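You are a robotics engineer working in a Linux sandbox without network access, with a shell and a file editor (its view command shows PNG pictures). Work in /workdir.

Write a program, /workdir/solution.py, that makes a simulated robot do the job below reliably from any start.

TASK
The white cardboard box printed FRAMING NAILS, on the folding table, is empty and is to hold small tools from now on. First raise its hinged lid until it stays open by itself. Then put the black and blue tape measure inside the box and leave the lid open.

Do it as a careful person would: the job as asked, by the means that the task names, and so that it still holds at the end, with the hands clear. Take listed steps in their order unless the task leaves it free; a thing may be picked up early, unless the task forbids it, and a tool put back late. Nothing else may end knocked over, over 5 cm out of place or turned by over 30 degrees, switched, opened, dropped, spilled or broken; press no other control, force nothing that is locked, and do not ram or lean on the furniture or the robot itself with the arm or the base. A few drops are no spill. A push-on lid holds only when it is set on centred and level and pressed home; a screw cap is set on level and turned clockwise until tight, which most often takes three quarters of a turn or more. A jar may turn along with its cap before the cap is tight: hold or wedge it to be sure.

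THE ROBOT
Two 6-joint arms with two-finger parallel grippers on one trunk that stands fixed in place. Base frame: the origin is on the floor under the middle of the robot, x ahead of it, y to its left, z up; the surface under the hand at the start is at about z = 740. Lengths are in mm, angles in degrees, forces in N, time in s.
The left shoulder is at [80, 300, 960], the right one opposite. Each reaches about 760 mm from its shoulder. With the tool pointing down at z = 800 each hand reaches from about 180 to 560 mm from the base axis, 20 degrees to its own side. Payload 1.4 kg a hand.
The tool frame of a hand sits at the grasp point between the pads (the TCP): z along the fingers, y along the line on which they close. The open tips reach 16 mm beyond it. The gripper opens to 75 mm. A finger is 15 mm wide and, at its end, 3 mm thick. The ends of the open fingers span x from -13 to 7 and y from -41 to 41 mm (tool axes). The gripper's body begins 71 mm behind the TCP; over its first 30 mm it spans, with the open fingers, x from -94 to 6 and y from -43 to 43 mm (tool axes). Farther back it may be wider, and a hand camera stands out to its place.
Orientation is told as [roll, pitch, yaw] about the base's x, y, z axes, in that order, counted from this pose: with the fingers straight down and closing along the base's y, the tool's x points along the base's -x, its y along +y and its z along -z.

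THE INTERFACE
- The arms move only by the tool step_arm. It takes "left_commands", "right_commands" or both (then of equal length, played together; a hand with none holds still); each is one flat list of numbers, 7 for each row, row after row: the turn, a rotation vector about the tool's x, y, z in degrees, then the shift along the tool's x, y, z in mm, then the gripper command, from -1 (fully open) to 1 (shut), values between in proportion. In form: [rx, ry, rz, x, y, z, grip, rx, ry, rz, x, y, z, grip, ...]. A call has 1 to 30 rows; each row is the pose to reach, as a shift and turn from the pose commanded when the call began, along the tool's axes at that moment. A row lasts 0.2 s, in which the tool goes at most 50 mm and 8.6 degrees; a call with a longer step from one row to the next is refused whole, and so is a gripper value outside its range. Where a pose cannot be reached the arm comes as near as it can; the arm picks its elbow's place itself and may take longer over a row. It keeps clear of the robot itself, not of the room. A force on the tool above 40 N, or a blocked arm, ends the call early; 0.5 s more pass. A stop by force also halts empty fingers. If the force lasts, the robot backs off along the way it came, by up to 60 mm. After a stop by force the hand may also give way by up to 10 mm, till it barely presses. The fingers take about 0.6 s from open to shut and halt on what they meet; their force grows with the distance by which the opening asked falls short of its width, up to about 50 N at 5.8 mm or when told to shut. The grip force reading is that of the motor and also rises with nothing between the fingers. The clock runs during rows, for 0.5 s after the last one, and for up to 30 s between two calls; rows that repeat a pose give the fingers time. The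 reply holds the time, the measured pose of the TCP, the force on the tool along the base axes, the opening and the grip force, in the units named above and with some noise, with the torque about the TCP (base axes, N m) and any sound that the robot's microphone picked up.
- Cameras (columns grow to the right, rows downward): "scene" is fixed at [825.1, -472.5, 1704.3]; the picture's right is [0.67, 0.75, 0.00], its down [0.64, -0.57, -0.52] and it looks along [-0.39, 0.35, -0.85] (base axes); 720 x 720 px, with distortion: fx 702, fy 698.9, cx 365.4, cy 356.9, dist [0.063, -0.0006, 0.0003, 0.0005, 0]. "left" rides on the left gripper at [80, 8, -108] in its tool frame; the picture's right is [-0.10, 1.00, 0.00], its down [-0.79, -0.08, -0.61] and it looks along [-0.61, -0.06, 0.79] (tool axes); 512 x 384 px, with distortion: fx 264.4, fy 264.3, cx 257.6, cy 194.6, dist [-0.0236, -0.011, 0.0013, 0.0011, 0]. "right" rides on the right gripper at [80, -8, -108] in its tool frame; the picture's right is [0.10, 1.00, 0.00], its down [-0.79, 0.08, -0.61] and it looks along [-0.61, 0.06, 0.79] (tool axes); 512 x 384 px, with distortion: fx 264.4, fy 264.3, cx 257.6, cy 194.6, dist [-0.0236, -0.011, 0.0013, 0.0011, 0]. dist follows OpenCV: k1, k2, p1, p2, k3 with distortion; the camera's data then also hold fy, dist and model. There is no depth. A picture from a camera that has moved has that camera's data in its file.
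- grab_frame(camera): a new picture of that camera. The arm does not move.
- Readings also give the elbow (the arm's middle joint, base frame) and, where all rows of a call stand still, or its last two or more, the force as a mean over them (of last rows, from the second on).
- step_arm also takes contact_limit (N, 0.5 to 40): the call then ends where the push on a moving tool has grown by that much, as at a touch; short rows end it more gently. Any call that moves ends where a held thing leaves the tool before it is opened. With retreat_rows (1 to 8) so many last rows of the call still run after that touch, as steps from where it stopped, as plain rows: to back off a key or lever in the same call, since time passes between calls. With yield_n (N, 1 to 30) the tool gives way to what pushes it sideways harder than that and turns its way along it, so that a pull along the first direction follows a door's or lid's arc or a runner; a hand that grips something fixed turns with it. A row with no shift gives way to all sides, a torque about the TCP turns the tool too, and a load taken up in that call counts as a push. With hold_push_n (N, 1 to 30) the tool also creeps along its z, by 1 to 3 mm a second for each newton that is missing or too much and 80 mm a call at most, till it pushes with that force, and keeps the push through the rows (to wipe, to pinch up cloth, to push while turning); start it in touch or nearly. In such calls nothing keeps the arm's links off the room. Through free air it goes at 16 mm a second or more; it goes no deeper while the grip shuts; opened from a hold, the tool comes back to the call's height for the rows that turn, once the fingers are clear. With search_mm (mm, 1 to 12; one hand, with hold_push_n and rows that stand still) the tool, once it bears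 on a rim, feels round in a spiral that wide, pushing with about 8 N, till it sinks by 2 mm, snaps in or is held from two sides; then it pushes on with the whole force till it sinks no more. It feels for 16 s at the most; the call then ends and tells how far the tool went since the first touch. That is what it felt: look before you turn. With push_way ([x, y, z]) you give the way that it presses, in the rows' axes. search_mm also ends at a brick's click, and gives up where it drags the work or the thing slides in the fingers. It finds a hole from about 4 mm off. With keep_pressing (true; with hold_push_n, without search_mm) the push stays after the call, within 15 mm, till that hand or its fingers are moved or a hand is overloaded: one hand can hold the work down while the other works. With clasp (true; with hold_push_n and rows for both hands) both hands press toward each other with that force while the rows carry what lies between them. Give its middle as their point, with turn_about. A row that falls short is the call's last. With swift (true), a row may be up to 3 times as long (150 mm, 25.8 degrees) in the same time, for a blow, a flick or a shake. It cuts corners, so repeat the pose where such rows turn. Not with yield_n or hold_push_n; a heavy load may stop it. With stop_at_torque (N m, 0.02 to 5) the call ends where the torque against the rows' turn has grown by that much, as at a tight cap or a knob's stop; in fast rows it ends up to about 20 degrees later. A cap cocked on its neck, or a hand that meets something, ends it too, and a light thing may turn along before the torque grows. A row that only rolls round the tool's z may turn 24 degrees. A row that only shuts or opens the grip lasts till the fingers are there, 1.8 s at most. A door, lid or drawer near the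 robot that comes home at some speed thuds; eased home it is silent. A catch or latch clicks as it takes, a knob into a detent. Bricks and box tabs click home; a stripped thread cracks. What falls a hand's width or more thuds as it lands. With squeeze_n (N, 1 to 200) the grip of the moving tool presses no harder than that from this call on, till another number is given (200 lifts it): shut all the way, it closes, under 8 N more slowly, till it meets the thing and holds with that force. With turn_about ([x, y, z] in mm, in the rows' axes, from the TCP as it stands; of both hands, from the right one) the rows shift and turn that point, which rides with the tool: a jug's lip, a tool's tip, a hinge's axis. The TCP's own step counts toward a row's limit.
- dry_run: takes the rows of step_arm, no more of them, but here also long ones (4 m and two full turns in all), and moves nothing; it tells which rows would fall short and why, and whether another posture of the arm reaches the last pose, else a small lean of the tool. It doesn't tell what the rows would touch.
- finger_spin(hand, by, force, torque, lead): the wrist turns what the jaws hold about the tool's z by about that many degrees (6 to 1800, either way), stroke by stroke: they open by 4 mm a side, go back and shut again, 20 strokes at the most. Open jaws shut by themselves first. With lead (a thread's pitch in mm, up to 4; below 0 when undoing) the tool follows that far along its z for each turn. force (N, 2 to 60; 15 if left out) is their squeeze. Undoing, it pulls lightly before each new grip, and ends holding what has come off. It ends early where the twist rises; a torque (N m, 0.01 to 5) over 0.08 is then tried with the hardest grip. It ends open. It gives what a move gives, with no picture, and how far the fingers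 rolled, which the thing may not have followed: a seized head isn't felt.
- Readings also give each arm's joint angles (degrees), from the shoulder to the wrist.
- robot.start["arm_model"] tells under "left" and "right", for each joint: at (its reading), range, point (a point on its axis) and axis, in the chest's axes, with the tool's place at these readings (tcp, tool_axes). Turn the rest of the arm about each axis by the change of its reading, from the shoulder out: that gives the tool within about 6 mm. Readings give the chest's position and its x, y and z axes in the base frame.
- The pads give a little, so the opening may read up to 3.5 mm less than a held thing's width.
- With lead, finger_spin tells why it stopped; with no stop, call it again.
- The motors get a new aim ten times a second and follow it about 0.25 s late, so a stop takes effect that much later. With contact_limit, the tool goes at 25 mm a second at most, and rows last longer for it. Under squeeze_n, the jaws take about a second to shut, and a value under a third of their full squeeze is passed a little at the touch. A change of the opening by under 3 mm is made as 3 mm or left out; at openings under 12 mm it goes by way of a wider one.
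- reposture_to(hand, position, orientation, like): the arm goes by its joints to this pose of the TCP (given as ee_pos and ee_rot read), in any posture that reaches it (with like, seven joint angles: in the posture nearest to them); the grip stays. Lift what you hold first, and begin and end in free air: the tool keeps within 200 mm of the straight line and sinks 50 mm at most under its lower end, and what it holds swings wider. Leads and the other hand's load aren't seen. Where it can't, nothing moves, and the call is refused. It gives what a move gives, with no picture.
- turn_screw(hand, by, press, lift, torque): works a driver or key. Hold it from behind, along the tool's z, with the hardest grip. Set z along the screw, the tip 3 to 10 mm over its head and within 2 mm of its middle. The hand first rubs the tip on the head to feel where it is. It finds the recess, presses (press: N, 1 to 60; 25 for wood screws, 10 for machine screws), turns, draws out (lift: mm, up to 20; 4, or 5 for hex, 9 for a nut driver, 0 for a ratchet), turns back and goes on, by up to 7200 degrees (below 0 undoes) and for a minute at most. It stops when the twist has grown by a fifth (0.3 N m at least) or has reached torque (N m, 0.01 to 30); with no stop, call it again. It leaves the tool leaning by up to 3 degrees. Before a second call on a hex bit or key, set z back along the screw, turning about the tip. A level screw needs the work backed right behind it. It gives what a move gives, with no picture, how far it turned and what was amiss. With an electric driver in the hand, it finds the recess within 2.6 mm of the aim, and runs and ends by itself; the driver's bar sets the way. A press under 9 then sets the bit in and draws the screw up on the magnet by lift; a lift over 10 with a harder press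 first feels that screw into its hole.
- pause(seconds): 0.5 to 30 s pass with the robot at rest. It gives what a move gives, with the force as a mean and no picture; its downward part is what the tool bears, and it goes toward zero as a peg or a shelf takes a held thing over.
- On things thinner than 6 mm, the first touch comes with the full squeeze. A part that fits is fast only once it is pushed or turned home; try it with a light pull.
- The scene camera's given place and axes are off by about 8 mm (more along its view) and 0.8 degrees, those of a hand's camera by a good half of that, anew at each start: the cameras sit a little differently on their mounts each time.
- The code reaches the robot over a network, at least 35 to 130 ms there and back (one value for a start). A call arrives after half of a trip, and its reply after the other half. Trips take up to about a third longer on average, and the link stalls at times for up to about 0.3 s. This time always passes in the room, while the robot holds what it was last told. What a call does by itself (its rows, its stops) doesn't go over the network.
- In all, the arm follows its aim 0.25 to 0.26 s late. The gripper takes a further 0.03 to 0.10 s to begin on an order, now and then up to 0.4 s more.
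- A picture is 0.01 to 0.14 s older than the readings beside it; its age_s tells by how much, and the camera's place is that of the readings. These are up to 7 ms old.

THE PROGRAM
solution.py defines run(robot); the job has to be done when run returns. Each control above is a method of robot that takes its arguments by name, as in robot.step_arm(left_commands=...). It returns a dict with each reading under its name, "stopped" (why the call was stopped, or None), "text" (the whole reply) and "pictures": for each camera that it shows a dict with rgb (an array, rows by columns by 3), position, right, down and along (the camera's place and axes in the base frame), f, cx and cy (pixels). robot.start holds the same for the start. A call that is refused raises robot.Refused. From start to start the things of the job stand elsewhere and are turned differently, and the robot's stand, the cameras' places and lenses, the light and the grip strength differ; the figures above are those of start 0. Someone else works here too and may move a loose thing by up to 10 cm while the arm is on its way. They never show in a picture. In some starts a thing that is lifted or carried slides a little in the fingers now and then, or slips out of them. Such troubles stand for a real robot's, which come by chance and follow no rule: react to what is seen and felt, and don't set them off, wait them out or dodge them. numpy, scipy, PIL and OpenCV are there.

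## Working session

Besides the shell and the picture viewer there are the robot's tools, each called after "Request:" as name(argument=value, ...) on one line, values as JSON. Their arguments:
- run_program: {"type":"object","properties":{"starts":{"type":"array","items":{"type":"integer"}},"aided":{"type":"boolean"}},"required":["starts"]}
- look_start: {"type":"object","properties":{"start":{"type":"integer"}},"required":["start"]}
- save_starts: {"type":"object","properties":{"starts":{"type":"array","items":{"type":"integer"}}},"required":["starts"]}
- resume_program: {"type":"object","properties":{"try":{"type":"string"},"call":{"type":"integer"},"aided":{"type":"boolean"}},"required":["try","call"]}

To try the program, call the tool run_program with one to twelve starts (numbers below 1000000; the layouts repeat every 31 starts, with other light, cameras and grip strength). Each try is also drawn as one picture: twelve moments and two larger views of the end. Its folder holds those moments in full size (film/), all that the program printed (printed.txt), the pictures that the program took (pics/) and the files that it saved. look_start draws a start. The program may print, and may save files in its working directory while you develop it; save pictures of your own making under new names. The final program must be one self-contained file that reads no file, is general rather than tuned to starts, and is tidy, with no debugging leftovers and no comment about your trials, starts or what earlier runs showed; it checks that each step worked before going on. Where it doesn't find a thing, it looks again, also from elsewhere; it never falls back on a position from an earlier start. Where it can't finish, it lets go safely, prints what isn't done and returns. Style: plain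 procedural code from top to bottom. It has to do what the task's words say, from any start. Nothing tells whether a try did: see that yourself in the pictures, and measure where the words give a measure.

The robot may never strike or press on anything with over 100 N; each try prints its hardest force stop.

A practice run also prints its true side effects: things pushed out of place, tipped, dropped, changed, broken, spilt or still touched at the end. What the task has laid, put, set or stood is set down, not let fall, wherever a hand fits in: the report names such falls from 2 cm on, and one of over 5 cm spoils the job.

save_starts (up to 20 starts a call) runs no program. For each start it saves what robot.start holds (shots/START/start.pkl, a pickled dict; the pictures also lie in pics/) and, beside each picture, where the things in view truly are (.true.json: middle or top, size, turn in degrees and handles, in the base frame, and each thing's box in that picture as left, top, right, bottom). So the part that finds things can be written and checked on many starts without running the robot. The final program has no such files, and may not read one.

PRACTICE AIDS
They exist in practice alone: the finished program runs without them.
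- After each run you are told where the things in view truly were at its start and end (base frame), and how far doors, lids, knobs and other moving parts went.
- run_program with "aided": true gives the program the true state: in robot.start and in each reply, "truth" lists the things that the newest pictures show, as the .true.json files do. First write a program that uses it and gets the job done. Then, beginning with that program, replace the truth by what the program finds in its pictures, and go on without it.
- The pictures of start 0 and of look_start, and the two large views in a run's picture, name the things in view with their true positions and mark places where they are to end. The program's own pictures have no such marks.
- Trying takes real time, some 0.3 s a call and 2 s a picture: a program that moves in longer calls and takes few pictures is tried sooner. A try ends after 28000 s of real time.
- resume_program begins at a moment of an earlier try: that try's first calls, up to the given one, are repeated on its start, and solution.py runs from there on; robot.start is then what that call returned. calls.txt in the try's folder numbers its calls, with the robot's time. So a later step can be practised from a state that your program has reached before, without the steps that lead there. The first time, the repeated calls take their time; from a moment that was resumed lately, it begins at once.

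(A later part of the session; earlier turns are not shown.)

Request:
run_program(starts=[421,422,423,424,425,426,427,428], aided=true)

```text
start 421: the program ran to its end; ended at 145 s after 64 calls; force stops 0; side effects: tape was dropped, not set down; tape measure was let fall 9 cm into its place; picture: runs/037_start421/film.png
truly, at the start (base frame, mm): framing nail box lid middle [383.0, -89.0, 826.0], turned to -0.0 degrees (shut 0.0, open 125.0); tape measure middle [372.0, 211.0, 773.0], turned -160.0 degrees; hammer middle [565.0, 270.0, 756.0], turned 94.0 degrees; framing nail box middle [382.0, -90.0, 782.0], turned 114.0 degrees; blue water beaker middle [675.0, 290.0, 870.0], turned 90.0 degrees; black tool case lid middle [618.0, -505.0, 933.0], turned to -0.0 degrees (shut 0.0, open 115.0); black tool case middle [615.0, -505.0, 832.0], turned 87.0 degrees; battery charger middle [375.0, 620.0, 779.0], turned 98.0 degrees; battery pack middle [539.0, 653.0, 766.0], turned 110.0 degrees
truly, at the end (base frame, mm): framing nail box lid middle [269.0, -142.0, 897.0], turned to 116.9 degrees (shut 0.0, open 125.0); tape measure middle [371.0, -91.0, 776.0], turned 120.0 degrees; lag screw case lid middle [588.0, -785.0, 1012.0], turned to -0.0 degrees (shut 0.0, open 115.0); battery charger middle [375.0, 620.0, 779.0], turned 98.0 degrees; lag screw case middle [585.0, -785.0, 963.0], turned 86.0 degrees; parts organiser lid middle [598.0, -820.0, 916.0], turned to -0.0 degrees (shut 0.0, open 115.0); black tool case lid middle [618.0, -505.0, 933.0], turned to -0.0 degrees (shut 0.0, open 115.0); parts organiser middle [595.0, -820.0, 825.0], turned 93.0 degrees; battery pack middle [539.0, 653.0, 766.0], turned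 110.0 degrees; hammer middle [565.0, 270.0, 756.0], turned 94.0 degrees
truly, parts that move: framing nail box lid turns from 0 (shut) to 125 (open) degrees: -0 at the start, -0 to 116.9 on the way, 116.9 at the end; black tool case lid turns from 0 (shut) to 115 (open) degrees: -0 at the start, -0 to -0 on the way, -0 at the end; lag screw case lid turns from 0 (shut) to 115 (open) degrees: -0 at the start, -0 to -0 on the way, -0 at the end; parts organiser lid turns from 0 (shut) to 115 (open) degrees: -0 at the start, -0 to -0 on the way, -0 at the end; long lag screw tub lid turns from 0 (shut) to 115 (open) degrees: -0 at the start, -0 to -0 on the way, -0 at the end; short lag screw tub lid turns from 0 (shut) to 115 (open) degrees: -0 at the start, -0 to -0 on the way, -0 at the end
The lid is open and the tape measure is in the box.

start 422: the program ran to its end; ended at 195 s after 93 calls; force stops 0; side effects: none; picture: runs/037_start422/film.png
truly, at the start (base frame, mm): framing nail box lid middle [426.0, -101.0, 826.0], turned to -0.0 degrees (shut 0.0, open 125.0); tape measure middle [438.0, 155.0, 773.0], turned 29.0 degrees; hammer middle [565.0, 220.0, 756.0], turned 94.0 degrees; framing nail box middle [427.0, -100.0, 782.0], turned -22.0 degrees; blue water beaker middle [675.0, 240.0, 870.0], turned 90.0 degrees; battery charger middle [375.0, 570.0, 779.0], turned 98.0 degrees; black tool case lid middle [618.0, -555.0, 933.0], turned to -0.0 degrees (shut 0.0, open 115.0); black tool case middle [615.0, -555.0, 832.0], turned 87.0 degrees; battery pack middle [539.0, 603.0, 766.0], turned 110.0 degrees; ear defenders middle [690.0, 550.0, 781.0], turned 170.0 degrees; level rest block middle [750.0, -555.0,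 784.0], turned 91.0 degrees
truly, at the end (base frame, mm): framing nail box lid middle [474.0, 13.0, 896.0], turned to 119.1 degrees (shut 0.0, open 125.0); tape measure middle [416.0, -81.0, 776.0], turned -41.0 degrees; black tool case lid middle [618.0, -555.0, 933.0], turned to -0.0 degrees (shut 0.0, open 115.0); black tool case middle [615.0, -555.0, 832.0], turned 87.0 degrees
truly, parts that move: framing nail box lid turns from 0 (shut) to 125 (open) degrees: -0 at the start, -0 to 119.1 on the way, 119.1 at the end; black tool case lid turns from 0 (shut) to 115 (open) degrees: -0 at the start, -0 to -0 on the way, -0 at the end; short lag screw tub lid turns from 0 (shut) to 115 (open) degrees: -0 at the start, -0 to -0 on the way, -0 at the end; long lag screw tub lid turns from 0 (shut) to 115 (open) degrees: -0 at the start, -0 to -0 on the way, -0 at the end
The lid is open and the tape measure is in the box.

start 423: the program ran to its end; ended at 144 s after 63 calls; force stops 0; side effects: tape was dropped, not set down; tape measure was let fall 11 cm into its place; picture: runs/037_start423/film.png
truly, at the start (base frame, mm): framing nail box lid middle [537.0, -201.0, 826.0], turned to -0.0 degrees (shut 0.0, open 125.0); tape measure middle [455.0, 136.0, 773.0], turned 70.0 degrees; framing nail box middle [537.0, -199.0, 782.0], turned 0.0 degrees; hammer middle [565.0, 170.0, 756.0], turned 94.0 degrees; battery charger middle [375.0, 520.0, 779.0], turned 98.0 degrees; blue water beaker middle [675.0, 190.0, 870.0], turned 90.0 degrees; battery pack middle [539.0, 553.0, 766.0], turned 110.0 degrees; black tool case lid middle [618.0, -605.0, 933.0], turned to -0.0 degrees (shut 0.0, open 115.0); black tool case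 middle [615.0, -605.0, 832.0], turned 87.0 degrees; ear defenders middle [690.0, 500.0, 781.0], turned 170.0 degrees
truly, at the end (base frame, mm): framing nail box lid middle [537.0, -74.0, 896.0], turned to 119.1 degrees (shut 0.0, open 125.0); tape measure middle [515.0, -197.0, 776.0], turned 86.0 degrees; framing nail box inside top [538.0, -195.0, 743.0], turned 0.0 degrees; battery charger middle [375.0, 520.0, 779.0], turned 98.0 degrees; black tool case lid middle [618.0, -605.0, 933.0], turned to -0.0 degrees (shut 0.0, open 115.0); battery pack middle [539.0, 553.0, 766.0], turned 110.0 degrees
truly, parts that move: framing nail box lid turns from 0 (shut) to 125 (open) degrees: -0 at the start, -0 to 119.1 on the way, 119.1 at the end; black tool case lid turns from 0 (shut) to 115 (open) degrees: -0 at the start, -0 to -0 on the way, -0 at the end; short lag screw tub lid turns from 0 (shut) to 115 (open) degrees: -0 at the start, -0 to -0 on the way, -0 at the end; long lag screw tub lid turns from 0 (shut) to 115 (open) degrees: -0 at the start, -0 to -0 on the way, -0 at the end
The lid is open and the tape measure is in the box.

start 424: the program ran to its end; ended at 98 s after 41 calls; force stops 1, the hardest at 40 N; side effects: tape was dropped, not set down; tape measure was let fall 13 cm into its place; picture: runs/037_start424/film.png
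truly, at the start (base frame, mm): framing nail box lid middle [466.0, -124.0, 826.0], turned to -0.0 degrees (shut 0.0, open 125.0); tape measure middle [659.0, 164.0, 773.0], turned 34.0 degrees; framing nail box middle [465.0, -126.0, 782.0], turned 156.0 degrees; black tool case middle [361.0, -580.0, 832.0], turned 42.0 degrees; spirit level middle [460.0, -672.0, 854.0], turned 46.0 degrees; level rest block middle [456.0, -675.0, 784.0], turned 46.0 degrees
truly, at the end (base frame, mm): framing nail box lid middle [415.0, -243.0, 895.0], turned to 120.1 degrees (shut 0.0, open 125.0); tape measure middle [401.0, -150.0, 759.0], turned -97.0 degrees; framing nail box inside top [464.0, -131.0, 743.0], turned 156.0 degrees; black tool case lid middle [363.0, -582.0, 933.0], turned to -0.0 degrees (shut 0.0, open 115.0); black tool case middle [361.0, -580.0, 832.0], turned 42.0 degrees; lag screw case lid middle [143.0, -759.0, 1012.0], turned to -0.0 degrees (shut 0.0, open 115.0); lag screw case middle [141.0, -757.0, 963.0], turned 41.0 degrees; cordless drill chuck middle [337.0, -795.0, 950.0], turned to 0.0 degrees (shut 0.0, open 360.0); spirit level middle [460.0, -672.0, 854.0], turned 46.0 degrees; parts organiser lid middle [126.0, -790.0, 916.0], turned to -0.0 degrees (shut 0.0, open 115.0); parts organiser middle [124.0, -788.0, 825.0], turned 48.0 degrees
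truly, parts that move: framing nail box lid turns from 0 (shut) to 125 (open) degrees: -0 at the start, -0 to 120.1 on the way, 120.1 at the end; black tool case lid turns from 0 (shut) to 115 (open) degrees: -0 at the start, -0 to -0 on the way, -0 at the end; lag screw case lid turns from 0 (shut) to 115 (open) degrees: -0 at the start, -0 to -0 on the way, -0 at the end; cordless drill chuck turns from 0 (shut) to 360 (open) degrees: 0 at the start, 0 to 0 on the way, 0 at the end; parts organiser lid turns from 0 (shut) to 115 (open) degrees: -0 at the start, -0 to -0 on the way, -0 at the end
Not done: debug: not found.

start 425: the program ran to its end; ended at 120 s after 55 calls; force stops 0; side effects: none; picture: runs/037_start425/film.png
truly, at the start (base frame, mm): framing nail box lid middle [482.0, 149.0, 826.0], turned to -0.0 degrees (shut 0.0, open 125.0); tape measure middle [232.0, 232.0, 773.0], turned 72.0 degrees; framing nail box middle [482.0, 147.0, 782.0], turned 172.0 degrees; blue water beaker middle [378.0, 576.0, 870.0], turned 135.0 degrees; hammer middle [315.0, 484.0, 756.0], turned 139.0 degrees; two-inch lag screw middle [694.0, 494.0, 831.0], turned 47.0 degrees; three-inch lag screw middle [655.0, 513.0, 750.0], turned 141.0 degrees; short lag screw tub middle [686.0, 537.0, 856.0], turned 132.0 degrees; two-inch lag screw middle [684.0, 530.0, 831.0], turned -136.0 degrees; short lag screw tub lid middle [689.0, 540.0, 897.0], turned to -0.0 degrees (shut 0.0, open 115.0); long lag screw tub lid middle [689.0, 541.0, 816.0], turned to -0.0 degrees (shut 0.0, open 115.0); three-inch lag screw middle [683.0, 524.0, 750.0], turned -37.0 degrees; long lag screw tub middle [686.0, 537.0, 775.0], turned 139.0 degrees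; three-inch lag screw middle [696.0, 555.0, 750.0], turned -20.0 degrees; contractor bag box middle [810.0, 449.0, 800.0], turned 135.0 degrees
truly, at the end (base frame, mm): framing nail box lid middle [465.0, 27.0, 896.0], turned to 118.9 degrees (shut 0.0, open 125.0); tape measure middle [483.0, 149.0, 776.0], turned -16.0 degrees; framing nail box inside top [482.0, 147.0, 743.0], turned 172.0 degrees; blue water beaker middle [378.0, 576.0, 870.0], turned 135.0 degrees; hammer middle [315.0, 484.0, 756.0], turned 139.0 degrees; battery charger middle [-67.0, 598.0, 779.0], turned 143.0 degrees; battery pack middle [26.0, 737.0, 766.0], turned 155.0 degrees
truly, parts that move: framing nail box lid turns from 0 (shut) to 125 (open) degrees: -0 at the start, -0 to 118.9 on the way, 118.9 at the end; short lag screw tub lid turns from 0 (shut) to 115 (open) degrees: -0 at the start, -0 to -0 on the way, -0 at the end; long lag screw tub lid turns from 0 (shut) to 115 (open) degrees: -0 at the start, -0 to -0 on the way, -0 at the end; black tool case lid turns from 0 (shut) to 115 (open) degrees: -0 at the start, -0 to -0 on the way, -0 at the end
The lid is open and the tape measure is in the box.

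start 426: the program ran to its end; ended at 150 s after 64 calls; force stops 0; side effects: tape was dropped, not set down; tape measure was let fall 12 cm into its place; picture: runs/037_start426/film.png
truly, at the start (base frame, mm): framing nail box lid middle [585.0, -124.0, 826.0], turned to -0.0 degrees (shut 0.0, open 125.0); tape measure middle [436.0, 313.0, 773.0], turned -82.0 degrees; hammer middle [565.0, 270.0, 756.0], turned 94.0 degrees; blue water beaker middle [675.0, 290.0, 870.0], turned 90.0 degrees; framing nail box middle [584.0, -125.0, 782.0], turned 142.0 degrees; black tool case lid middle [618.0, -505.0, 933.0], turned to -0.0 degrees (shut 0.0, open 115.0); black tool case middle [615.0, -505.0, 832.0], turned 87.0 degrees; battery charger middle [375.0, 620.0, 779.0], turned 98.0 degrees; battery pack middle [539.0, 653.0, 766.0], turned 110.0 degrees; spirit level middle [750.0, -500.0, 854.0], turned 91.0 degrees; level rest block middle [750.0, -505.0, 784.0], turned 91.0 degrees
truly, at the end (base frame, mm): framing nail box lid middle [509.0, -224.0, 895.0], turned to 119.8 degrees (shut 0.0, open 125.0); tape measure middle [564.0, -81.0, 759.0], turned 21.0 degrees; framing nail box inside top [585.0, -129.0, 743.0], turned 141.0 degrees; battery charger middle [375.0, 620.0, 779.0], turned 98.0 degrees; black tool case lid middle [618.0, -505.0, 933.0], turned to -0.0 degrees (shut 0.0, open 115.0); black tool case middle [615.0, -505.0, 832.0], turned 87.0 degrees; battery pack middle [539.0, 653.0, 766.0], turned 110.0 degrees; hammer middle [565.0, 270.0, 756.0], turned 94.0 degrees
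truly, parts that move: framing nail box lid turns from 0 (shut) to 125 (open) degrees: -0 at the start, -0 to 119.8 on the way, 119.8 at the end; black tool case lid turns from 0 (shut) to 115 (open) degrees: -0 at the start, -0 to -0 on the way, -0 at the end; short lag screw tub lid turns from 0 (shut) to 115 (open) degrees: -0 at the start, -0 to -0 on the way, -0 at the end; long lag screw tub lid turns from 0 (shut) to 115 (open) degrees: -0 at the start, -0 to -0 on the way, -0 at the end
Not done: debug: not found.

start 427: the program ran to its end; ended at 170 s after 66 calls; force stops 0; side effects: tape was dropped, not set down; tape measure was let fall 9 cm into its place; picture: runs/037_start427/film.png
truly, at the start (base frame, mm): framing nail box lid middle [601.0, -163.0, 826.0], turned to -0.0 degrees (shut 0.0, open 125.0); tape measure middle [432.0, 16.0, 773.0], turned -11.0 degrees; hammer middle [565.0, 170.0, 756.0], turned 94.0 degrees; battery charger middle [375.0, 520.0, 779.0], turned 98.0 degrees; framing nail box middle [602.0, -164.0, 782.0], turned -139.0 degrees; blue water beaker middle [675.0, 190.0, 870.0], turned 90.0 degrees; battery pack middle [539.0, 553.0, 766.0], turned 110.0 degrees; black tool case lid middle [618.0, -605.0, 933.0], turned to -0.0 degrees (shut 0.0, open 115.0); black tool case middle [615.0, -605.0, 832.0], turned 87.0 degrees; ear defenders middle [690.0, 500.0, 781.0], turned 170.0 degrees
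truly, at the end (base frame, mm): framing nail box lid middle [676.0, -253.0, 896.0], turned to 118.9 degrees (shut 0.0, open 125.0); tape measure middle [594.0, -180.0, 777.0], turned 127.0 degrees; framing nail box inside top [599.0, -161.0, 743.0], turned -140.0 degrees; framing nail box middle [599.0, -161.0, 782.0], turned -140.0 degrees; battery charger middle [375.0, 520.0, 779.0], turned 98.0 degrees; two-inch lag screw middle [840.0, -92.0, 831.0], turned 2.0 degrees; two-inch lag screw middle [843.0, -35.0, 831.0], turned 4.0 degrees; blue water beaker middle [675.0, 190.0, 870.0], turned 90.0 degrees; three-inch lag screw middle [826.0, -51.0, 750.0], turned 96.0 degrees; short lag screw tub lid middle [869.0, -55.0, 897.0], turned to -0.0 degrees (shut 0.0, open 115.0); short lag screw tub middle [865.0, -55.0, 856.0], turned 87.0 degrees; two-inch lag screw middle [859.0, -59.0, 831.0], turned 179.0 degrees; long lag screw tub lid middle [869.0, -55.0, 816.0], turned to -0.0 degrees (shut 0.0, open 115.0); three-inch lag screw middle [854.0, -63.0, 750.0], turned -82.0 degrees; long lag screw tub middle [865.0, -55.0, 775.0], turned 94.0 degrees; contractor bag box middle [890.0, -205.0, 800.0], turned 90.0 degrees
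truly, parts that move: framing nail box lid turns from 0 (shut) to 125 (open) degrees: -0 at the start, -0 to 118.9 on the way, 118.9 at the end; black tool case lid turns from 0 (shut) to 115 (open) degrees: -0 at the start, -0 to -0 on the way, -0 at the end; short lag screw tub lid turns from 0 (shut) to 115 (open) degrees: -0 at the start, -0 to -0 on the way, -0 at the end; long lag screw tub lid turns from 0 (shut) to 115 (open) degrees: -0 at the start, -0 to -0 on the way, -0 at the end
Not done: debug: not found.

start 428: the program ran to its end; ended at 136 s after 64 calls; force stops 0; side effects: none; picture: runs/037_start428/film.png
truly, at the start (base frame, mm): framing nail box lid middle [503.0, -184.0, 826.0], turned to -0.0 degrees (shut 0.0, open 125.0); tape measure middle [305.0, 9.0, 773.0], turned 22.0 degrees; framing nail box middle [503.0, -182.0, 782.0], turned -15.0 degrees; hammer middle [565.0, 170.0, 756.0], turned 94.0 degrees; battery charger middle [375.0, 520.0, 779.0], turned 98.0 degrees; blue water beaker middle [675.0, 190.0, 870.0], turned 90.0 degrees; battery pack middle [539.0, 553.0, 766.0], turned 110.0 degrees; black tool case lid middle [618.0, -605.0, 933.0], turned to -0.0 degrees (shut 0.0, open 115.0); black tool case middle [615.0, -605.0, 832.0], turned 87.0 degrees; ear defenders middle [690.0, 500.0, 781.0], turned 170.0 degrees
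truly, at the end (base frame, mm): framing nail box lid middle [533.0, -63.0, 896.0], turned to 119.3 degrees (shut 0.0, open 125.0); tape measure middle [517.0, -198.0, 776.0], turned 75.0 degrees; battery charger middle [375.0, 520.0, 779.0], turned 98.0 degrees; black tool case lid middle [618.0, -605.0, 933.0], turned to -0.0 degrees (shut 0.0, open 115.0); battery pack middle [539.0, 553.0, 766.0], turned 110.0 degrees
truly, parts that move: framing nail box lid turns from 0 (shut) to 125 (open) degrees: -0 at the start, -0 to 119.3 on the way, 119.3 at the end; black tool case lid turns from 0 (shut) to 115 (open) degrees: -0 at the start, -0 to -0 on the way, -0 at the end; short lag screw tub lid turns from 0 (shut) to 115 (open) degrees: -0 at the start, -0 to -0 on the way, -0 at the end; long lag screw tub lid turns from 0 (shut) to 115 (open) degrees: -0 at the start, -0 to -0 on the way, -0 at the end
The lid is open and the tape measure is in the box.
```

```bash
cd /workdir/runs; for d in 037_start*; do echo "#### $d"; sed -n '/toppled/,$p' $d/log.txt | grep -v " down \| box \| stay \|lid plan\|lettering\|changed by as\|real ==" | cut -c1-110 | head -40; done
```

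```text
#### 037_start421
 78.7 left ==== toppled | lid 117 shift [-3. -6.  0.] 3 | tape [372.0, -76.0, 776.0] 107.0 1
 78.7 tape err [-2. -4. -2.] 2 w30 score 0.60
 78.7 right take 9.1 heading 108 tilt 8 lean 0 inside True
 78.7 tape err [ 0. -1.  2.] 2 w30 score 1.12
 78.7 tape err [-0. -2.  6.] -2 w30 score 1.30
 78.7 right way of 1
109.3 right gripped 31.7 err [ 1.1 -1.3 -0.3] | tape [371.0, -76.0, 776.0] 107.0 1
114.2 right put 1.0 inside True open 31.7 | tape [371.0, -76.0, 888.0] 107.0 1
130.0 right let go | tape [371.0, -91.0, 776.0] 120.0 1
130.0 tape err [ 3. -3. 10.] -0 w30 score 0.80
130.0 end None
#### 037_start422
#### 037_start423
 83.5 right ==== toppled | tape [528.0, -191.0, 776.0] 79.0 1
 83.5 tape err [-1.  2. -2.] -1 w30 score 0.95
 83.5 right take 3.7 heading 90 tilt 30 lean 0 inside True
 83.5 tape err [9. 2. 4.] 2 w30 score 0.61
 83.5 tape err [8. 1. 3.] 4 w30 score 1.26
 83.5 right way of 1
109.8 right gripped 31.6 err [ 0.8  1.2 -0.5] | tape [534.0, -192.0, 777.0] 91.0 2
114.3 right put 0.6 inside True open 31.6 | tape [533.0, -192.0, 885.0] 91.0 2
130.6 right let go | tape [515.0, -197.0, 776.0] 86.0 1
130.6 tape err [ 5.  1. 10.] 2 w30 score 1.19
130.6 end None
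#### 037_start424
 76.3 left ==== toppled | lid 120 shift [ 0. -5.  0.] 1 | tape [401.0, -150.0, 759.0] -97.0 90
 76.3 tape err [-12. -12.  -4.] 2 w68 score 1.78
 76.3 right take 92.0 heading 85 tilt 22 lean 0 inside True
 76.3 right NO WAY
 76.3 right take 97.2 heading 85 tilt 22 lean 0 inside True
 76.3 right NO WAY
 76.3 right take 97.6 heading 85 tilt 22 lean 0 inside True
 76.3 right NO WAY
 76.3 end debug: not found
#### 037_start425
#### 037_start426
131.5 right ==== toppled | tape [564.0, -81.0, 759.0] 21.0 90
131.5 tape err [-3. -4. -4.] -88 w68 score 1.96
131.5 end debug: not found
#### 037_start427
 76.4 right ==== toppled | lid 119 shift [0. 5. 0.] -2 | tape [594.0, -180.0, 777.0] 127.0 103
 76.4 tape err [-5.  8. -3.] -0 w30 score 0.88
 76.4 right take 5.6 heading 318 tilt 38 lean 0 inside True
 76.4 tape None
 76.4 tape None
 76.4 tape err [ 5.  2. 10.] 3 w30 score 0.90
 76.4 right take 8.9 heading -62 tilt 30 lean 15 inside True
 76.4 tape None
 76.4 tape None
 76.4 tape err [8. 1. 9.] -7 w30 score 0.74
 76.4 right take 12.8 heading -60 tilt 38 lean 15 inside True
 76.4 tape None
 76.4 tape None
 76.4 tape err [6. 6. 7.] 4 w30 score 0.73
 76.4 right take 12.5 heading -36 tilt 38 lean 0 inside True
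 76.4 tape None
 76.4 tape None
 76.4 tape err [ 4.  3. 14.] -2 w30 score 0.73
 76.4 end debug: not found
#### 037_start428
 70.7 right ==== toppled | tape [433.0, -175.0, 776.0] -8.0 1
 70.7 tape err [-5.  3. -2.] -2 w30 score 0.68
 70.7 right take 7.7 heading -10 tilt 22 lean 0 inside True
 70.7 tape err [ 25.   6. -16.] 18 w30 score 0.66
 70.7 tape err [1. 5. 4.] 1 w30 score 0.63
 90.7 right take 7.5 heading -7 tilt 22 lean 0 inside True
 90.7 tape err [12.  6. -1.] -4 w30 score 0.62
 90.7 tape err [5. 3. 0.] -2 w30 score 0.75
 90.7 right way of 1
101.8 right gripped 31.8 err [1.8 1.  0.1] | lid 119 shift [ 0. -2.  0.] -1 | tape [433.0, -173.0, 777.0] -9.0
106.7 right put 0.4 inside True open 31.8 | lid 119 shift [ 3. -1.  0.] -1 | tape [432.0, -173.0, 887.0] -9.0 
125.0 right let go | tape [517.0, -198.0, 776.0] 75.0 1
125.0 tape err [ 5. 12.  5.] 0 w30 score 0.98
125.0 end None
```

```bash
cd /workdir/runs; sed '/toppled/q' 037_start424/log.txt | cut -c1-260; echo; echo "## 422"; grep -v " down \| box \| stay " 037_start422/log.txt | cut -c1-130; echo "## 426"; sed '/toppled/q' 037_start426/log.txt | grep -v " down \| box \| stay \|tape err" | cut -c1-130
```

```text
  0.0 box err [ 5. -9.] 0 lid 0 0 | lid -0 shift [0. 0. 0.] 0 | tape [659.0, 164.0, 773.0] 34.0 1
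  0.0 tape err [  6. -10.   1.] -1 w30 score 1.37
  0.0 left lid plan 2.2 [ 0.5 21.  38.2 32.1  0.9]
  0.0 left lettering 67 off [-15.  -4.  11.] skew 5.3
  0.0 stay err [ 5. -9.] 0 lid 0 0
  0.0 stay err [-10. -12.] 0 lid 0 0
  0.0 box err [ -9. -13.] -0 lid 119 [90. 28.] | lid 120 shift [ 1. -4.  0.] 0
  0.0 tape err [ -9. -14.   1.] 0 w30 score 1.36
  0.0 left take 5.5 heading 34 tilt 30 lean -15 inside True
  0.0 tape err [ 9. -7. 12.] -1 w30 score 1.59
  0.0 tape err [ 6. -5. 12.] 0 w30 score 1.63
  0.0 left way of 1
 62.9 left gripped 32.1 err [ 0.3 -0.3  1.9] | tape [661.0, 162.0, 776.0] 37.0 10
 66.3 left STOP stopped in row 1 (left hand): the force on the tool passed its limit at 40 N (the readings are from after the stop); the commanded pose is now the measured one | tape [625.0, 170.0, 776.0] 36.0 7
 67.5 left put 2.0 inside True open 31.6 | tape [626.0, 169.0, 776.0] 36.0 7
 76.3 left ==== toppled | lid 120 shift [ 0. -5.  0.] 1 | tape [401.0, -150.0, 759.0] -97.0 90

## 422
  0.0 tape err [-13. -16.   1.] -6 w30 score 0.81
  0.0 left take 4.7 heading 23 tilt 8 lean 0 inside False
  0.0 tape err [ -2. -11.  11.] -2 w30 score 1.19
  0.0 tape err [-0. -8.  8.] -0 w30 score 1.11
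  0.0 left way of 1
 29.4 left gripped 32.6 err [-1.9  1.5 -0.2] | tape [440.0, 152.0, 774.0] 29.0 1
 32.3 left put 4.7 inside False open 32.2 | tape [439.0, 153.0, 816.0] 30.0 1
 43.0 left let go | tape [321.0, 220.0, 773.0] 64.0 1
 43.0 tape err [ -6. -10.   8.] -2 w30 score 1.00
 43.0 tape err [-13. -19.   1.] -0 w30 score 1.37
 43.0 right lid plan 1.6 [ 0.6 33.7 45.5 41.6  0.7]
 43.0 right lettering 60 off [10. 19.  3.] skew 0.8
 43.0 tape err [-2.  2.  1.] 1 w30 score 1.37
 43.0 right take 1.3 heading 65 tilt 30 lean 0 inside True
 43.0 tape err [-2. -2.  4.] -2 w30 score 1.46
 43.0 tape err [-5. -4.  7.] -1 w30 score 1.36
 43.0 right way of 1
 98.4 right gripped 31.8 err [0.6 2.1 0.7] | tape [320.0, 221.0, 774.0] 64.0 0
101.5 right put 0.6 inside True open 31.8 | tape [319.0, 221.0, 818.0] 64.0 0
103.9 right STOP stopped in row 4 (right hand): the held thing left the tool; the commanded pose is now the measured one | tape [2
105.7 right LOST
105.7 tape err [-4. -2.  1.] -2 w30 score 1.06
105.7 left take 2.4 heading 56 tilt 15 lean 0 inside True
105.7 tape err [ -2. -12.   8.] 0 w30 score 1.17
105.7 tape err [ -8. -13.  18.] 4 w30 score 1.12
105.7 left way of 1
130.1 left gripped 31.8 err [-2.7 -0.9 -0.1] | tape [284.0, 268.0, 773.0] 63.0 1
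132.7 left STOP stopped in row 4 (left hand): the held thing left the tool; the commanded pose is now the measured one | tape [278
133.8 left LOST
133.8 tape err [ 0. -0.  1.] 8 w30 score 1.05
133.8 left take 1.7 heading 72 tilt 22 lean 0 inside True
133.8 tape err [ -4. -14.   6.] -6 w30 score 1.45
133.8 tape err [ -9. -16.  11.] 4 w30 score 1.23
133.8 left way of 1
155.3 left gripped 31.8 err [-2.5  1.6 -0.1] | tape [277.0, 271.0, 773.0] 69.0 1
157.7 left put 1.3 inside True open 31.8 | tape [273.0, 271.0, 817.0] 69.0 1
180.3 left let go | tape [416.0, -81.0, 776.0] -41.0 1
180.3 tape err [-3. -5.  9.] -2 w30 score 1.03
180.3 end None
## 426
  0.0 left lid plan 4.1 [ 0.7 12.  23.6 19.3  1.3]
  0.0 left lettering 69 off [  7. -11.  -3.] skew 1.7
  0.0 left take 6.2 heading -81 tilt 0 lean 0 inside False
  0.0 left way of 1
 67.5 left gripped 31.7 err [-0.9 -0.8 -2.2] | tape [433.0, 312.0, 773.0] -81.0 0
 70.9 left put 6.2 inside False open 31.7 | tape [435.0, 313.0, 820.0] -81.0 1
 89.3 left let go | tape [315.0, 111.0, 773.0] 59.0 1
 89.3 right take 2.7 heading 60 tilt 22 lean 0 inside True
 89.3 right way of 1
119.5 right gripped 31.7 err [-1.7  2.4  0.5] | tape [313.0, 113.0, 773.0] 58.0 1
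122.9 right put 2.4 inside True open 31.7 | tape [312.0, 113.0, 818.0] 58.0 1
131.5 right ==== toppled | tape [564.0, -81.0, 759.0] 21.0 90
```

```bash
cd /workdir/dev && python strip.py && wc /workdir/solution.py && grep -n -i "dbg\|debug\|truth\|open(\|pickle\|imwrite" /workdir/solution.py; awk 'length>120' /workdir/solution.py | wc -l; cp /workdir/solution.py final_v4.py; cat strip.py
```

```text
unused ['BORDER_REPLICATE', 'BQW', 'FRAMING', 'INMNOHKQ', 'INTER_AREA', 'Lengths', 'MORPH_CLOSE', 'MORPH_ELLIPSE', 'MORPH_OPEN', 'MORPH_TOPHAT', 'NAILS']
1479 lines; long:
 1478  9906 77930 /workdir/solution.py
75:def lid_is_open(box):
908:    opened = with_lid_open(now)
921:def with_lid_open(world):
922:    return world if lid_is_open(world['box']) else dict(world, box=dict(world['box'], lid=LID_AIM))
934:        by_then = with_lid_open(now) if inside else now
967:        if hand == take['hand'] and (lid_is_open(world['box']) or not inside):
1054:    if not lid_is_open(box):
1230:    in_the_box = [box_middle(world['box']) - 50 * Z] if lid_is_open(world['box']) else []
1453:    if not lid_is_open(world['box']):
1463:    return not now['inside'] and now['cost'] < plan_take(with_lid_open(world))['cost'] - 2
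1473:        if lid_is_open(world['box']) or (world['tape'] and not world['set_down'] and lid_would_hinder(world)):
0
import glob,re,ast
s=''.join(open(f).read() for f in sorted(glob.glob('/workdir/dev/src/[a-f]_*.py')))
out=[]
for l in s.split('\n'):
    if re.match(r"\s*(dbg\w*\(|before = dict\(before, dbg=|\w+(\['\w+'\])?\['dbg2?'\] =|best\[1\]\['dbg'\] =|plans\[-1\]\['dbg'\] =)",l): continue
    out.append(l)
s='\n'.join(out)
s=re.sub(r'\n+(# -{20,} )',r'\n\n\n\1',s)
assert 'dbg' not in s,[l for l in out if 'dbg' in l]
ast.parse(s)
open('/workdir/solution.py','w').write(s)
names=re.findall(r'^(?:def )?([A-Za-z_]\w*)(?=[ (,])',s,re.M)+re.findall(r'\b[A-Z][A-Z_]{2,}\b',s)
print('unused',sorted({n for n in names if len(re.findall(r'\b'+n+r'\b',s))<2}))
print(len(s.split('\n')),'lines; long:')
for i,l in enumerate(s.split('\n'),1):
    if len(l)>120: print(i,len(l),l)
```

```bash
cd /workdir/dev && cat src/f_job*
```

```text
# ---------------------------------------------------------------- looking

def survey(world):
    """Draw both arms in, and take pictures of the table from each hand on the way."""
    pictures = []
    for hand in HANDS:
        for swing in (-20, 45):
            travel(world, hand, arm_frames(hand, folded(hand, swing))[:2], FULL_OPENING)
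            pictures.append(snap(world, hand))
    return pictures


def view_from_hand(world, spot, far=280):
    """A picture of the spot from a hand that goes over it, or None."""
    view = plan_view(world, spot, far)
    return snap(world, view[0]) if view and reach_out(world, *view, FULL_OPENING) else None


def spots_round(near):
    """Places to look at, one after the other, for something that should be near a point."""
    spots = grid((280, 430, 580), range(-360, 361, 180), [TABLE + 30])
    return [np.r_[near[:2], TABLE + 30], *spots[np.argsort(np.linalg.norm(spots - near, axis=1))]]


def arms_in_front(world):
    return [part for hand in HANDS for part in arm_blocks(world, hand)]


def look_for_box(world, scene, pictures):
    """Find the box in the scene's picture, in the others or else from a hand; tells whether it was found."""
    before = world['box']
    box = find_box(scene, before, arms_in_front(world))
    world['scene_shows_box'] = bool(box)
    for picture in pictures:
        box = box or find_shut_box(picture, TABLE_MIDDLE, 450)
    for spot in [] if box else spots_round(box_middle(before) if before else TABLE_MIDDLE)[:4 if before else None]:
        picture = view_from_hand(world, spot + 20 * Z, 480)
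        box = picture and (find_shut_box(picture, spot, 300) or before and read_open_box_from_hand(picture, before))
        if box:
            break
    dbg(world, 'box', dbg_box(world, box))
    world['box'] = box or before
    return bool(box)


def tape_is_in_box(world):
    return bool(world['tape']) and in_box(world['box'], world['tape']['at'])


def saw_tape(world, tape):
    world['tape'] = tape
    if tape:
        world['tape_seen_at'] = tape['at']
    dbg(world, 'tape', dbg_tape(world, tape))
    return tape


def look_for_tape(world, scene):
    """Find the tape measure in the scene's picture or else from a hand; a hidden one is taken to have stayed."""
    if world['tape']:
        return saw_tape(world, find_tape(scene, world['tape']['at'], 130) or world['tape'])
    if saw_tape(world, find_tape(scene, TABLE_MIDDLE, 450, ruled_out=world['ruled_out'])):
        return world['tape']
    in_the_box = [box_middle(world['box']) - 50 * Z] if lid_is_open(world['box']) else []
    first, *others = spots_round(world['tape_seen_at'])
    for spot in [first] + in_the_box + others:
        picture = view_from_hand(world, spot)
        if picture and saw_tape(world, find_tape(picture, spot, 200)):
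            return world['tape']
    return None


def box_has_stayed(world):
    """Look whether the box is still where it was, and if not, take note of its new place."""
    box = find_box(snap(world, 'scene'), world['box'], arms_in_front(world))
    dbg(world, 'stay', dbg_box(world, box))
    if box and box_has_moved(world['box'], box):
        world['box'] = box
        return False
    return True


# ---------------------------------------------------------------- raising the lid

def shift_box(world, shift):
    """Correct the box's place by what a hand has measured, and the scene camera's with it if it gave that place."""
    world['box'] = dict(world['box'], at=world['box']['at'] + shift)
    if world['scene_shows_box']:
        world['scene_shift'] = world['scene_shift'] + shift
        world['tape'] = world['tape'] and dict(world['tape'], at=world['tape']['at'] + shift)


def raise_lid(world):
    """Hook the shut fingertips under the tab and take it round the hinge; gives up where something is amiss."""
    box, plan = world['box'], plan_lid(world)
    if not plan:
        return
    hand, origin, skew = plan['hand'], box['at'], np.eye(3)
    dbg(world, hand, 'lid plan %.1f %s' % (plan['cost'], np.round(plan['dbg'], 1)))
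    if not reach_out(world, hand, plan['look'], 0):
        return
    count, seen_origin, seen_axes = read_lid_from_hand(snap(world, hand), box)
    if count >= 25:
        position, skew = world['pose'][hand][0], lid_axes(box) @ seen_axes.T
        origin = position + skew @ (seen_origin - position)
    elif box['lid'] < 20:
        return
    dbg(world, hand, 'lettering %d off %s skew %.1f' % (count, (origin - box['at']).round(), angle_between(skew, np.eye(3))))
    if np.linalg.norm(origin - box['at']) > 65 or angle_between(skew, np.eye(3)) > 14 or not box_has_stayed(world):
        return
    shift_box(world, (origin - box['at']) * [1, 1, 0])
    axes = skew.T @ box_axes(box) @ plan['axes']
    outside, under, *arc, away = [(origin + box_axes(box) @ place, axes) for place in plan['places']]
    above = (outside[0] + 50 * Z, axes)
    if not (move(world, hand, [above], 0) and move(world, hand, [outside], 0) and settle(world, hand, outside, 0, 3)
            and box_has_stayed(world)):
        move(world, hand, [above], 0)
        return
    if not (move(world, hand, [under], 0, 10) and settle(world, hand, under, 0, 2.5)):
        move(world, hand, [outside, above], 0)
        return
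    if move(world, hand, arc, 0, 14):
        move(world, hand, [away], 0)
        world['box'] = dict(world['box'], lid=LID_AIM)
    else:
        move(world, hand, [(world['pose'][hand][0] - 60 * axes[:, 2], axes)], 0)
        world['box'] = find_box(snap(world, 'scene'), world['box'], arms_in_front(world)) or world['box']


# ---------------------------------------------------------------- carrying the tape measure

def aim_at_tape(world, take):
    """Look at the tape measure from the hand, then again from nearer; gives the way to the grip, or None."""
    hand, (point, across, width) = take['hand'], grip_on(world['tape'])
    twist, standing = take['heading'] - across, width < 50
    looks = ((55, 1.0, 0.65), (25, 0.6, 0)) if standing else ((55, 1.0, 0.65), (25, 1.0, 0.4), (25, 0.8, 0))
    same_after = 180 if standing else 90
    for allowed, trust, share in looks:
        ground = TABLE + BOX_FLOOR * take['from_box']
        if not saw_tape(world, find_tape(snap(world, hand), point, 130, ground, expected=world['tape'])):
            world['ruled_out'].append(point)
            world['missed'].append((hand, world['pose'][hand][1]))
            return None
        new_point, new_across, new_width = grip_on(world['tape'])
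        turned = (new_across - across + same_after / 2) % same_after - same_after / 2
        if np.linalg.norm(new_point - point) > allowed or abs(turned) > 25 or new_width != width:
            return None
        point, across = point + trust * (new_point - point), across + 0.6 * turned
        axes = pointing(across + twist, take['tilt'], take['lean'])
        if share:
            nearer = (point + share * way_out(axes, take['from_box']), axes)
            move(world, hand, [nearer], FULL_OPENING, 15)
            settle(world, hand, nearer, FULL_OPENING, 5)
    return [(point, axes)] if standing else plan_straddle(world, hand, point, across + twist, take['tilt'])


def take_tape(world):
    """Grip the tape measure where it is; gives the plan by which it is held, or None."""
    for _ in range(4):
        take = world['tape'] and plan_take(world)
        if not take or take['cost'] >= 100:
            return None
        hand, axes = take['hand'], pointing(take['heading'], take['tilt'], take['lean'])
        out = way_out(axes, take['from_box'])
        look = (grip_on(world['tape'])[0] + out, axes)
        dbg(world, hand, 'take %.1f heading %.0f tilt %.0f lean %.0f inside %s' % (take['cost'], take['heading'], take['tilt'], take['lean'], take['inside']))
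        if not reach_out(world, hand, look, FULL_OPENING):
            world['missed'].append((hand, axes))
            return None
        way = aim_at_tape(world, take)
        if not way:
            move(world, hand, [look], FULL_OPENING, 15)
            continue
        grip = way[-1]
        dbg(world, hand, 'way of %d' % len(way))
        arrived = all(move(world, hand, [pose], FULL_OPENING, 8) for pose in way)
        if arrived and settle(world, hand, grip, FULL_OPENING, 4):
            move(world, hand, [world['pose'][hand]], 0, rest=3)
            dbg(world, hand, 'gripped %.1f err %s' % (world['opening'][hand], (world['pose'][hand][0] - grip[0]).round(1)))
            if -8 < world['opening'][hand] - take['width'] < (15 if take['width'] < 50 else 5):
                world.update(holder=hand, tape=None, set_down=False, ruled_out=[], missed=[])
                return take
            move(world, hand, [world['pose'][hand]], FULL_OPENING, rest=3)
        dbg(world, hand, 'MISSED %s %s' % ((world['pose'][hand][0] - grip[0]).round(1), snap(world, hand) and ''))
        world['missed'].append((hand, axes))
        move(world, hand, [(grip[0] + out, grip[1])], FULL_OPENING, 15)
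    return None


def still_held(world):
    """Whether the tape measure is still between the fingers; if not, it has to be looked for below them."""
    hand = world['holder']
    if hand and world['reply']['stopped']:
        move(world, hand, [world['pose'][hand]], 0, rest=2)
    if hand and world['opening'][hand] < 15:
        dbg(world, hand, 'LOST')
        world.update(holder=None, tape_seen_at=world['pose'][hand][0])
    return bool(world['holder'])


def feel_down(world, hand, pose):
    """Lower the held tape measure till the tool no longer follows; tells how far above the pose that is."""
    move(world, hand, [(pose[0] + 15 * Z, pose[1])], 0, 8, contact_limit=14)
    lag = 0
    for _ in range(30):
        height = world['pose'][hand][0][2]
        if lag > 11 or height < pose[0][2] - 25 or not still_held(world):
            break
        move(world, hand, [(np.r_[pose[0][:2], height - 5], pose[1])], 0)
        sunk = height - world['pose'][hand][0][2]
        lag = lag + 5 - sunk if sunk < 2.5 else 0
        dbg(world, hand, 'down %.1f sunk %.1f fz %.1f' % (world['pose'][hand][0][2] - pose[0][2], sunk, world['reply'][hand + '_force'][2]))
    return world['pose'][hand][0][2] - pose[0][2]


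def let_go(world, take, inside):
    """Ease off from the tape measure that has been set down, open the fingers and draw back."""
    hand, opening = take['hand'], min(take['width'] + LET_GO, FULL_OPENING)
    position, axes = world['pose'][hand]
    move(world, hand, [(position + 7 * Z, axes)], 0)
    move(world, hand, [world['pose'][hand]], opening, rest=3)
    world.update(holder=None, set_down=True, tape_seen_at=position)
    dbg(world, hand, 'let go')
    move(world, hand, [(world['pose'][hand][0] + way_out(axes, inside), axes)], opening, 12)


def set_down(world, take, pose, inside):
    """Bring the tape measure over the pose and set it down there; tells whether that was done."""
    hand, out = take['hand'], (pose[0] + way_out(pose[1], inside), pose[1])
    if not (travel(world, hand, out, 0) and still_held(world) and box_has_stayed(world)):
        return False
    if not inside:
        move(world, hand, [(pose[0] + LIFT_OFF * Z, pose[1])], 0, 15)
    if still_held(world) and feel_down(world, hand, pose) < HIGHEST_LANDING and still_held(world):
        let_go(world, take, inside)
        return True
    move(world, hand, [out], 0, 15)
    return False


def carry_tape(world):
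    """Take the tape measure and set it down in the box, or on the way there, and look whether it is there."""
    take = take_tape(world)
    if not take:
        return
    hand, (position, axes) = take['hand'], world['pose'][take['hand']]
    cost, pose, inside = plan_put(world, take)
    lifted = (position + (OVER_RIM if take['from_box'] else LIFT_OFF) * Z, axes)
    move(world, hand, [lifted], 0, 12)
    if still_held(world):
        settle(world, hand, lifted, 0, 8)
    for attempt in range(5):
        if not still_held(world):
            return
        if cost >= 100 or attempt >= 3:
            pose, inside = (position, axes), take['from_box']
        dbg(world, hand, 'put %.1f inside %s open %.1f' % (cost, inside, world['opening'][hand]))
        if set_down(world, take, pose, inside):
            spot = world['tape_seen_at'] - 12 * Z
            picture = view_from_hand(world, spot)
            tape = picture and find_tape(picture, spot, 70, TABLE + BOX_FLOOR * inside)
            saw_tape(world, tape and dict(tape, at=np.r_[spot[:2], tape['at'][2]]))
            return
        cost, pose, inside = plan_put(world, take)
    if still_held(world):
        feel_down(world, hand, (np.r_[world['pose'][hand][0][:2], position[2]], world['pose'][hand][1]))
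        let_go(world, take, True)


# ---------------------------------------------------------------- the job

def new_world(robot):
    """Everything that is known about the robot and the table, to begin with."""
    world = {'robot': robot, 'pose': {}, 'opening': {}, 'holder': None, 'set_down': False, 'box': None, 'tape': None,
             'tape_seen_at': TABLE_MIDDLE, 'ruled_out': [], 'missed': [], 'tall': [],
             'scene_shift': np.zeros(3), 'scene_shows_box': False,
             'lead': {hand: np.zeros(6) for hand in HANDS},
             'parked': {hand: arm_frames(hand, folded(hand, 45))[:2] for hand in HANDS},
             'finger_match': {hand: -(MOUNT_ERRORS ** 2).sum(1) / 5000 for hand in HANDS}}
    pictures = note(world, robot.start)['pictures']
    world['eye'] = np.asarray(pictures['scene']['position'], float)
    world['mount'] = {hand: seen_from(pictures[hand], *world['pose'][hand]) for hand in HANDS}
    return world


def take_stock(world, pictures):
    """Put both arms away and look at the table; gives what is still to be done, or None."""
    for hand in HANDS:
        park(world, hand)
    scene = snap(world, 'scene')
    if not look_for_box(world, scene, pictures):
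        return 'the box was not found'
    if not tape_is_in_box(world):
        look_for_tape(world, scene)
    if pictures:
        world['tall'] = map_tall_things(world, pictures + [scene])
    world['bare'] = bare_spots(world, scene)
    if not lid_is_open(world['box']):
        return 'the lid is not open' + ('' if tape_is_in_box(world) else ' and the tape measure is not in the box')
    if not tape_is_in_box(world):
        return 'the tape measure is not in the box' if world['tape'] else 'the tape measure was not found'
    return None if world['set_down'] else 'the tape measure fell into the box and was not set down'


def lid_would_hinder(world):
    """Whether the tape measure stands where the raised lid would keep the hands from it."""
    now = plan_take(world)
    return not now['inside'] and now['cost'] < plan_take(with_lid_open(world))['cost'] - 2


def run(robot):
    world = new_world(robot)
    pictures = [corrected(world, hand, robot.start['pictures'][hand]) for hand in HANDS]
    undone = take_stock(world, pictures + survey(world))
    for _ in range(12):
        if not undone or undone.endswith('not found'):
            break
        if lid_is_open(world['box']) or (world['tape'] and not world['set_down'] and lid_would_hinder(world)):
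            carry_tape(world)
        else:
            raise_lid(world)
        undone = take_stock(world, [])
    dbg_end(world, undone)
    print(f'Not done: {undone}.' if undone else 'The lid is open and the tape measure is in the box.')
```

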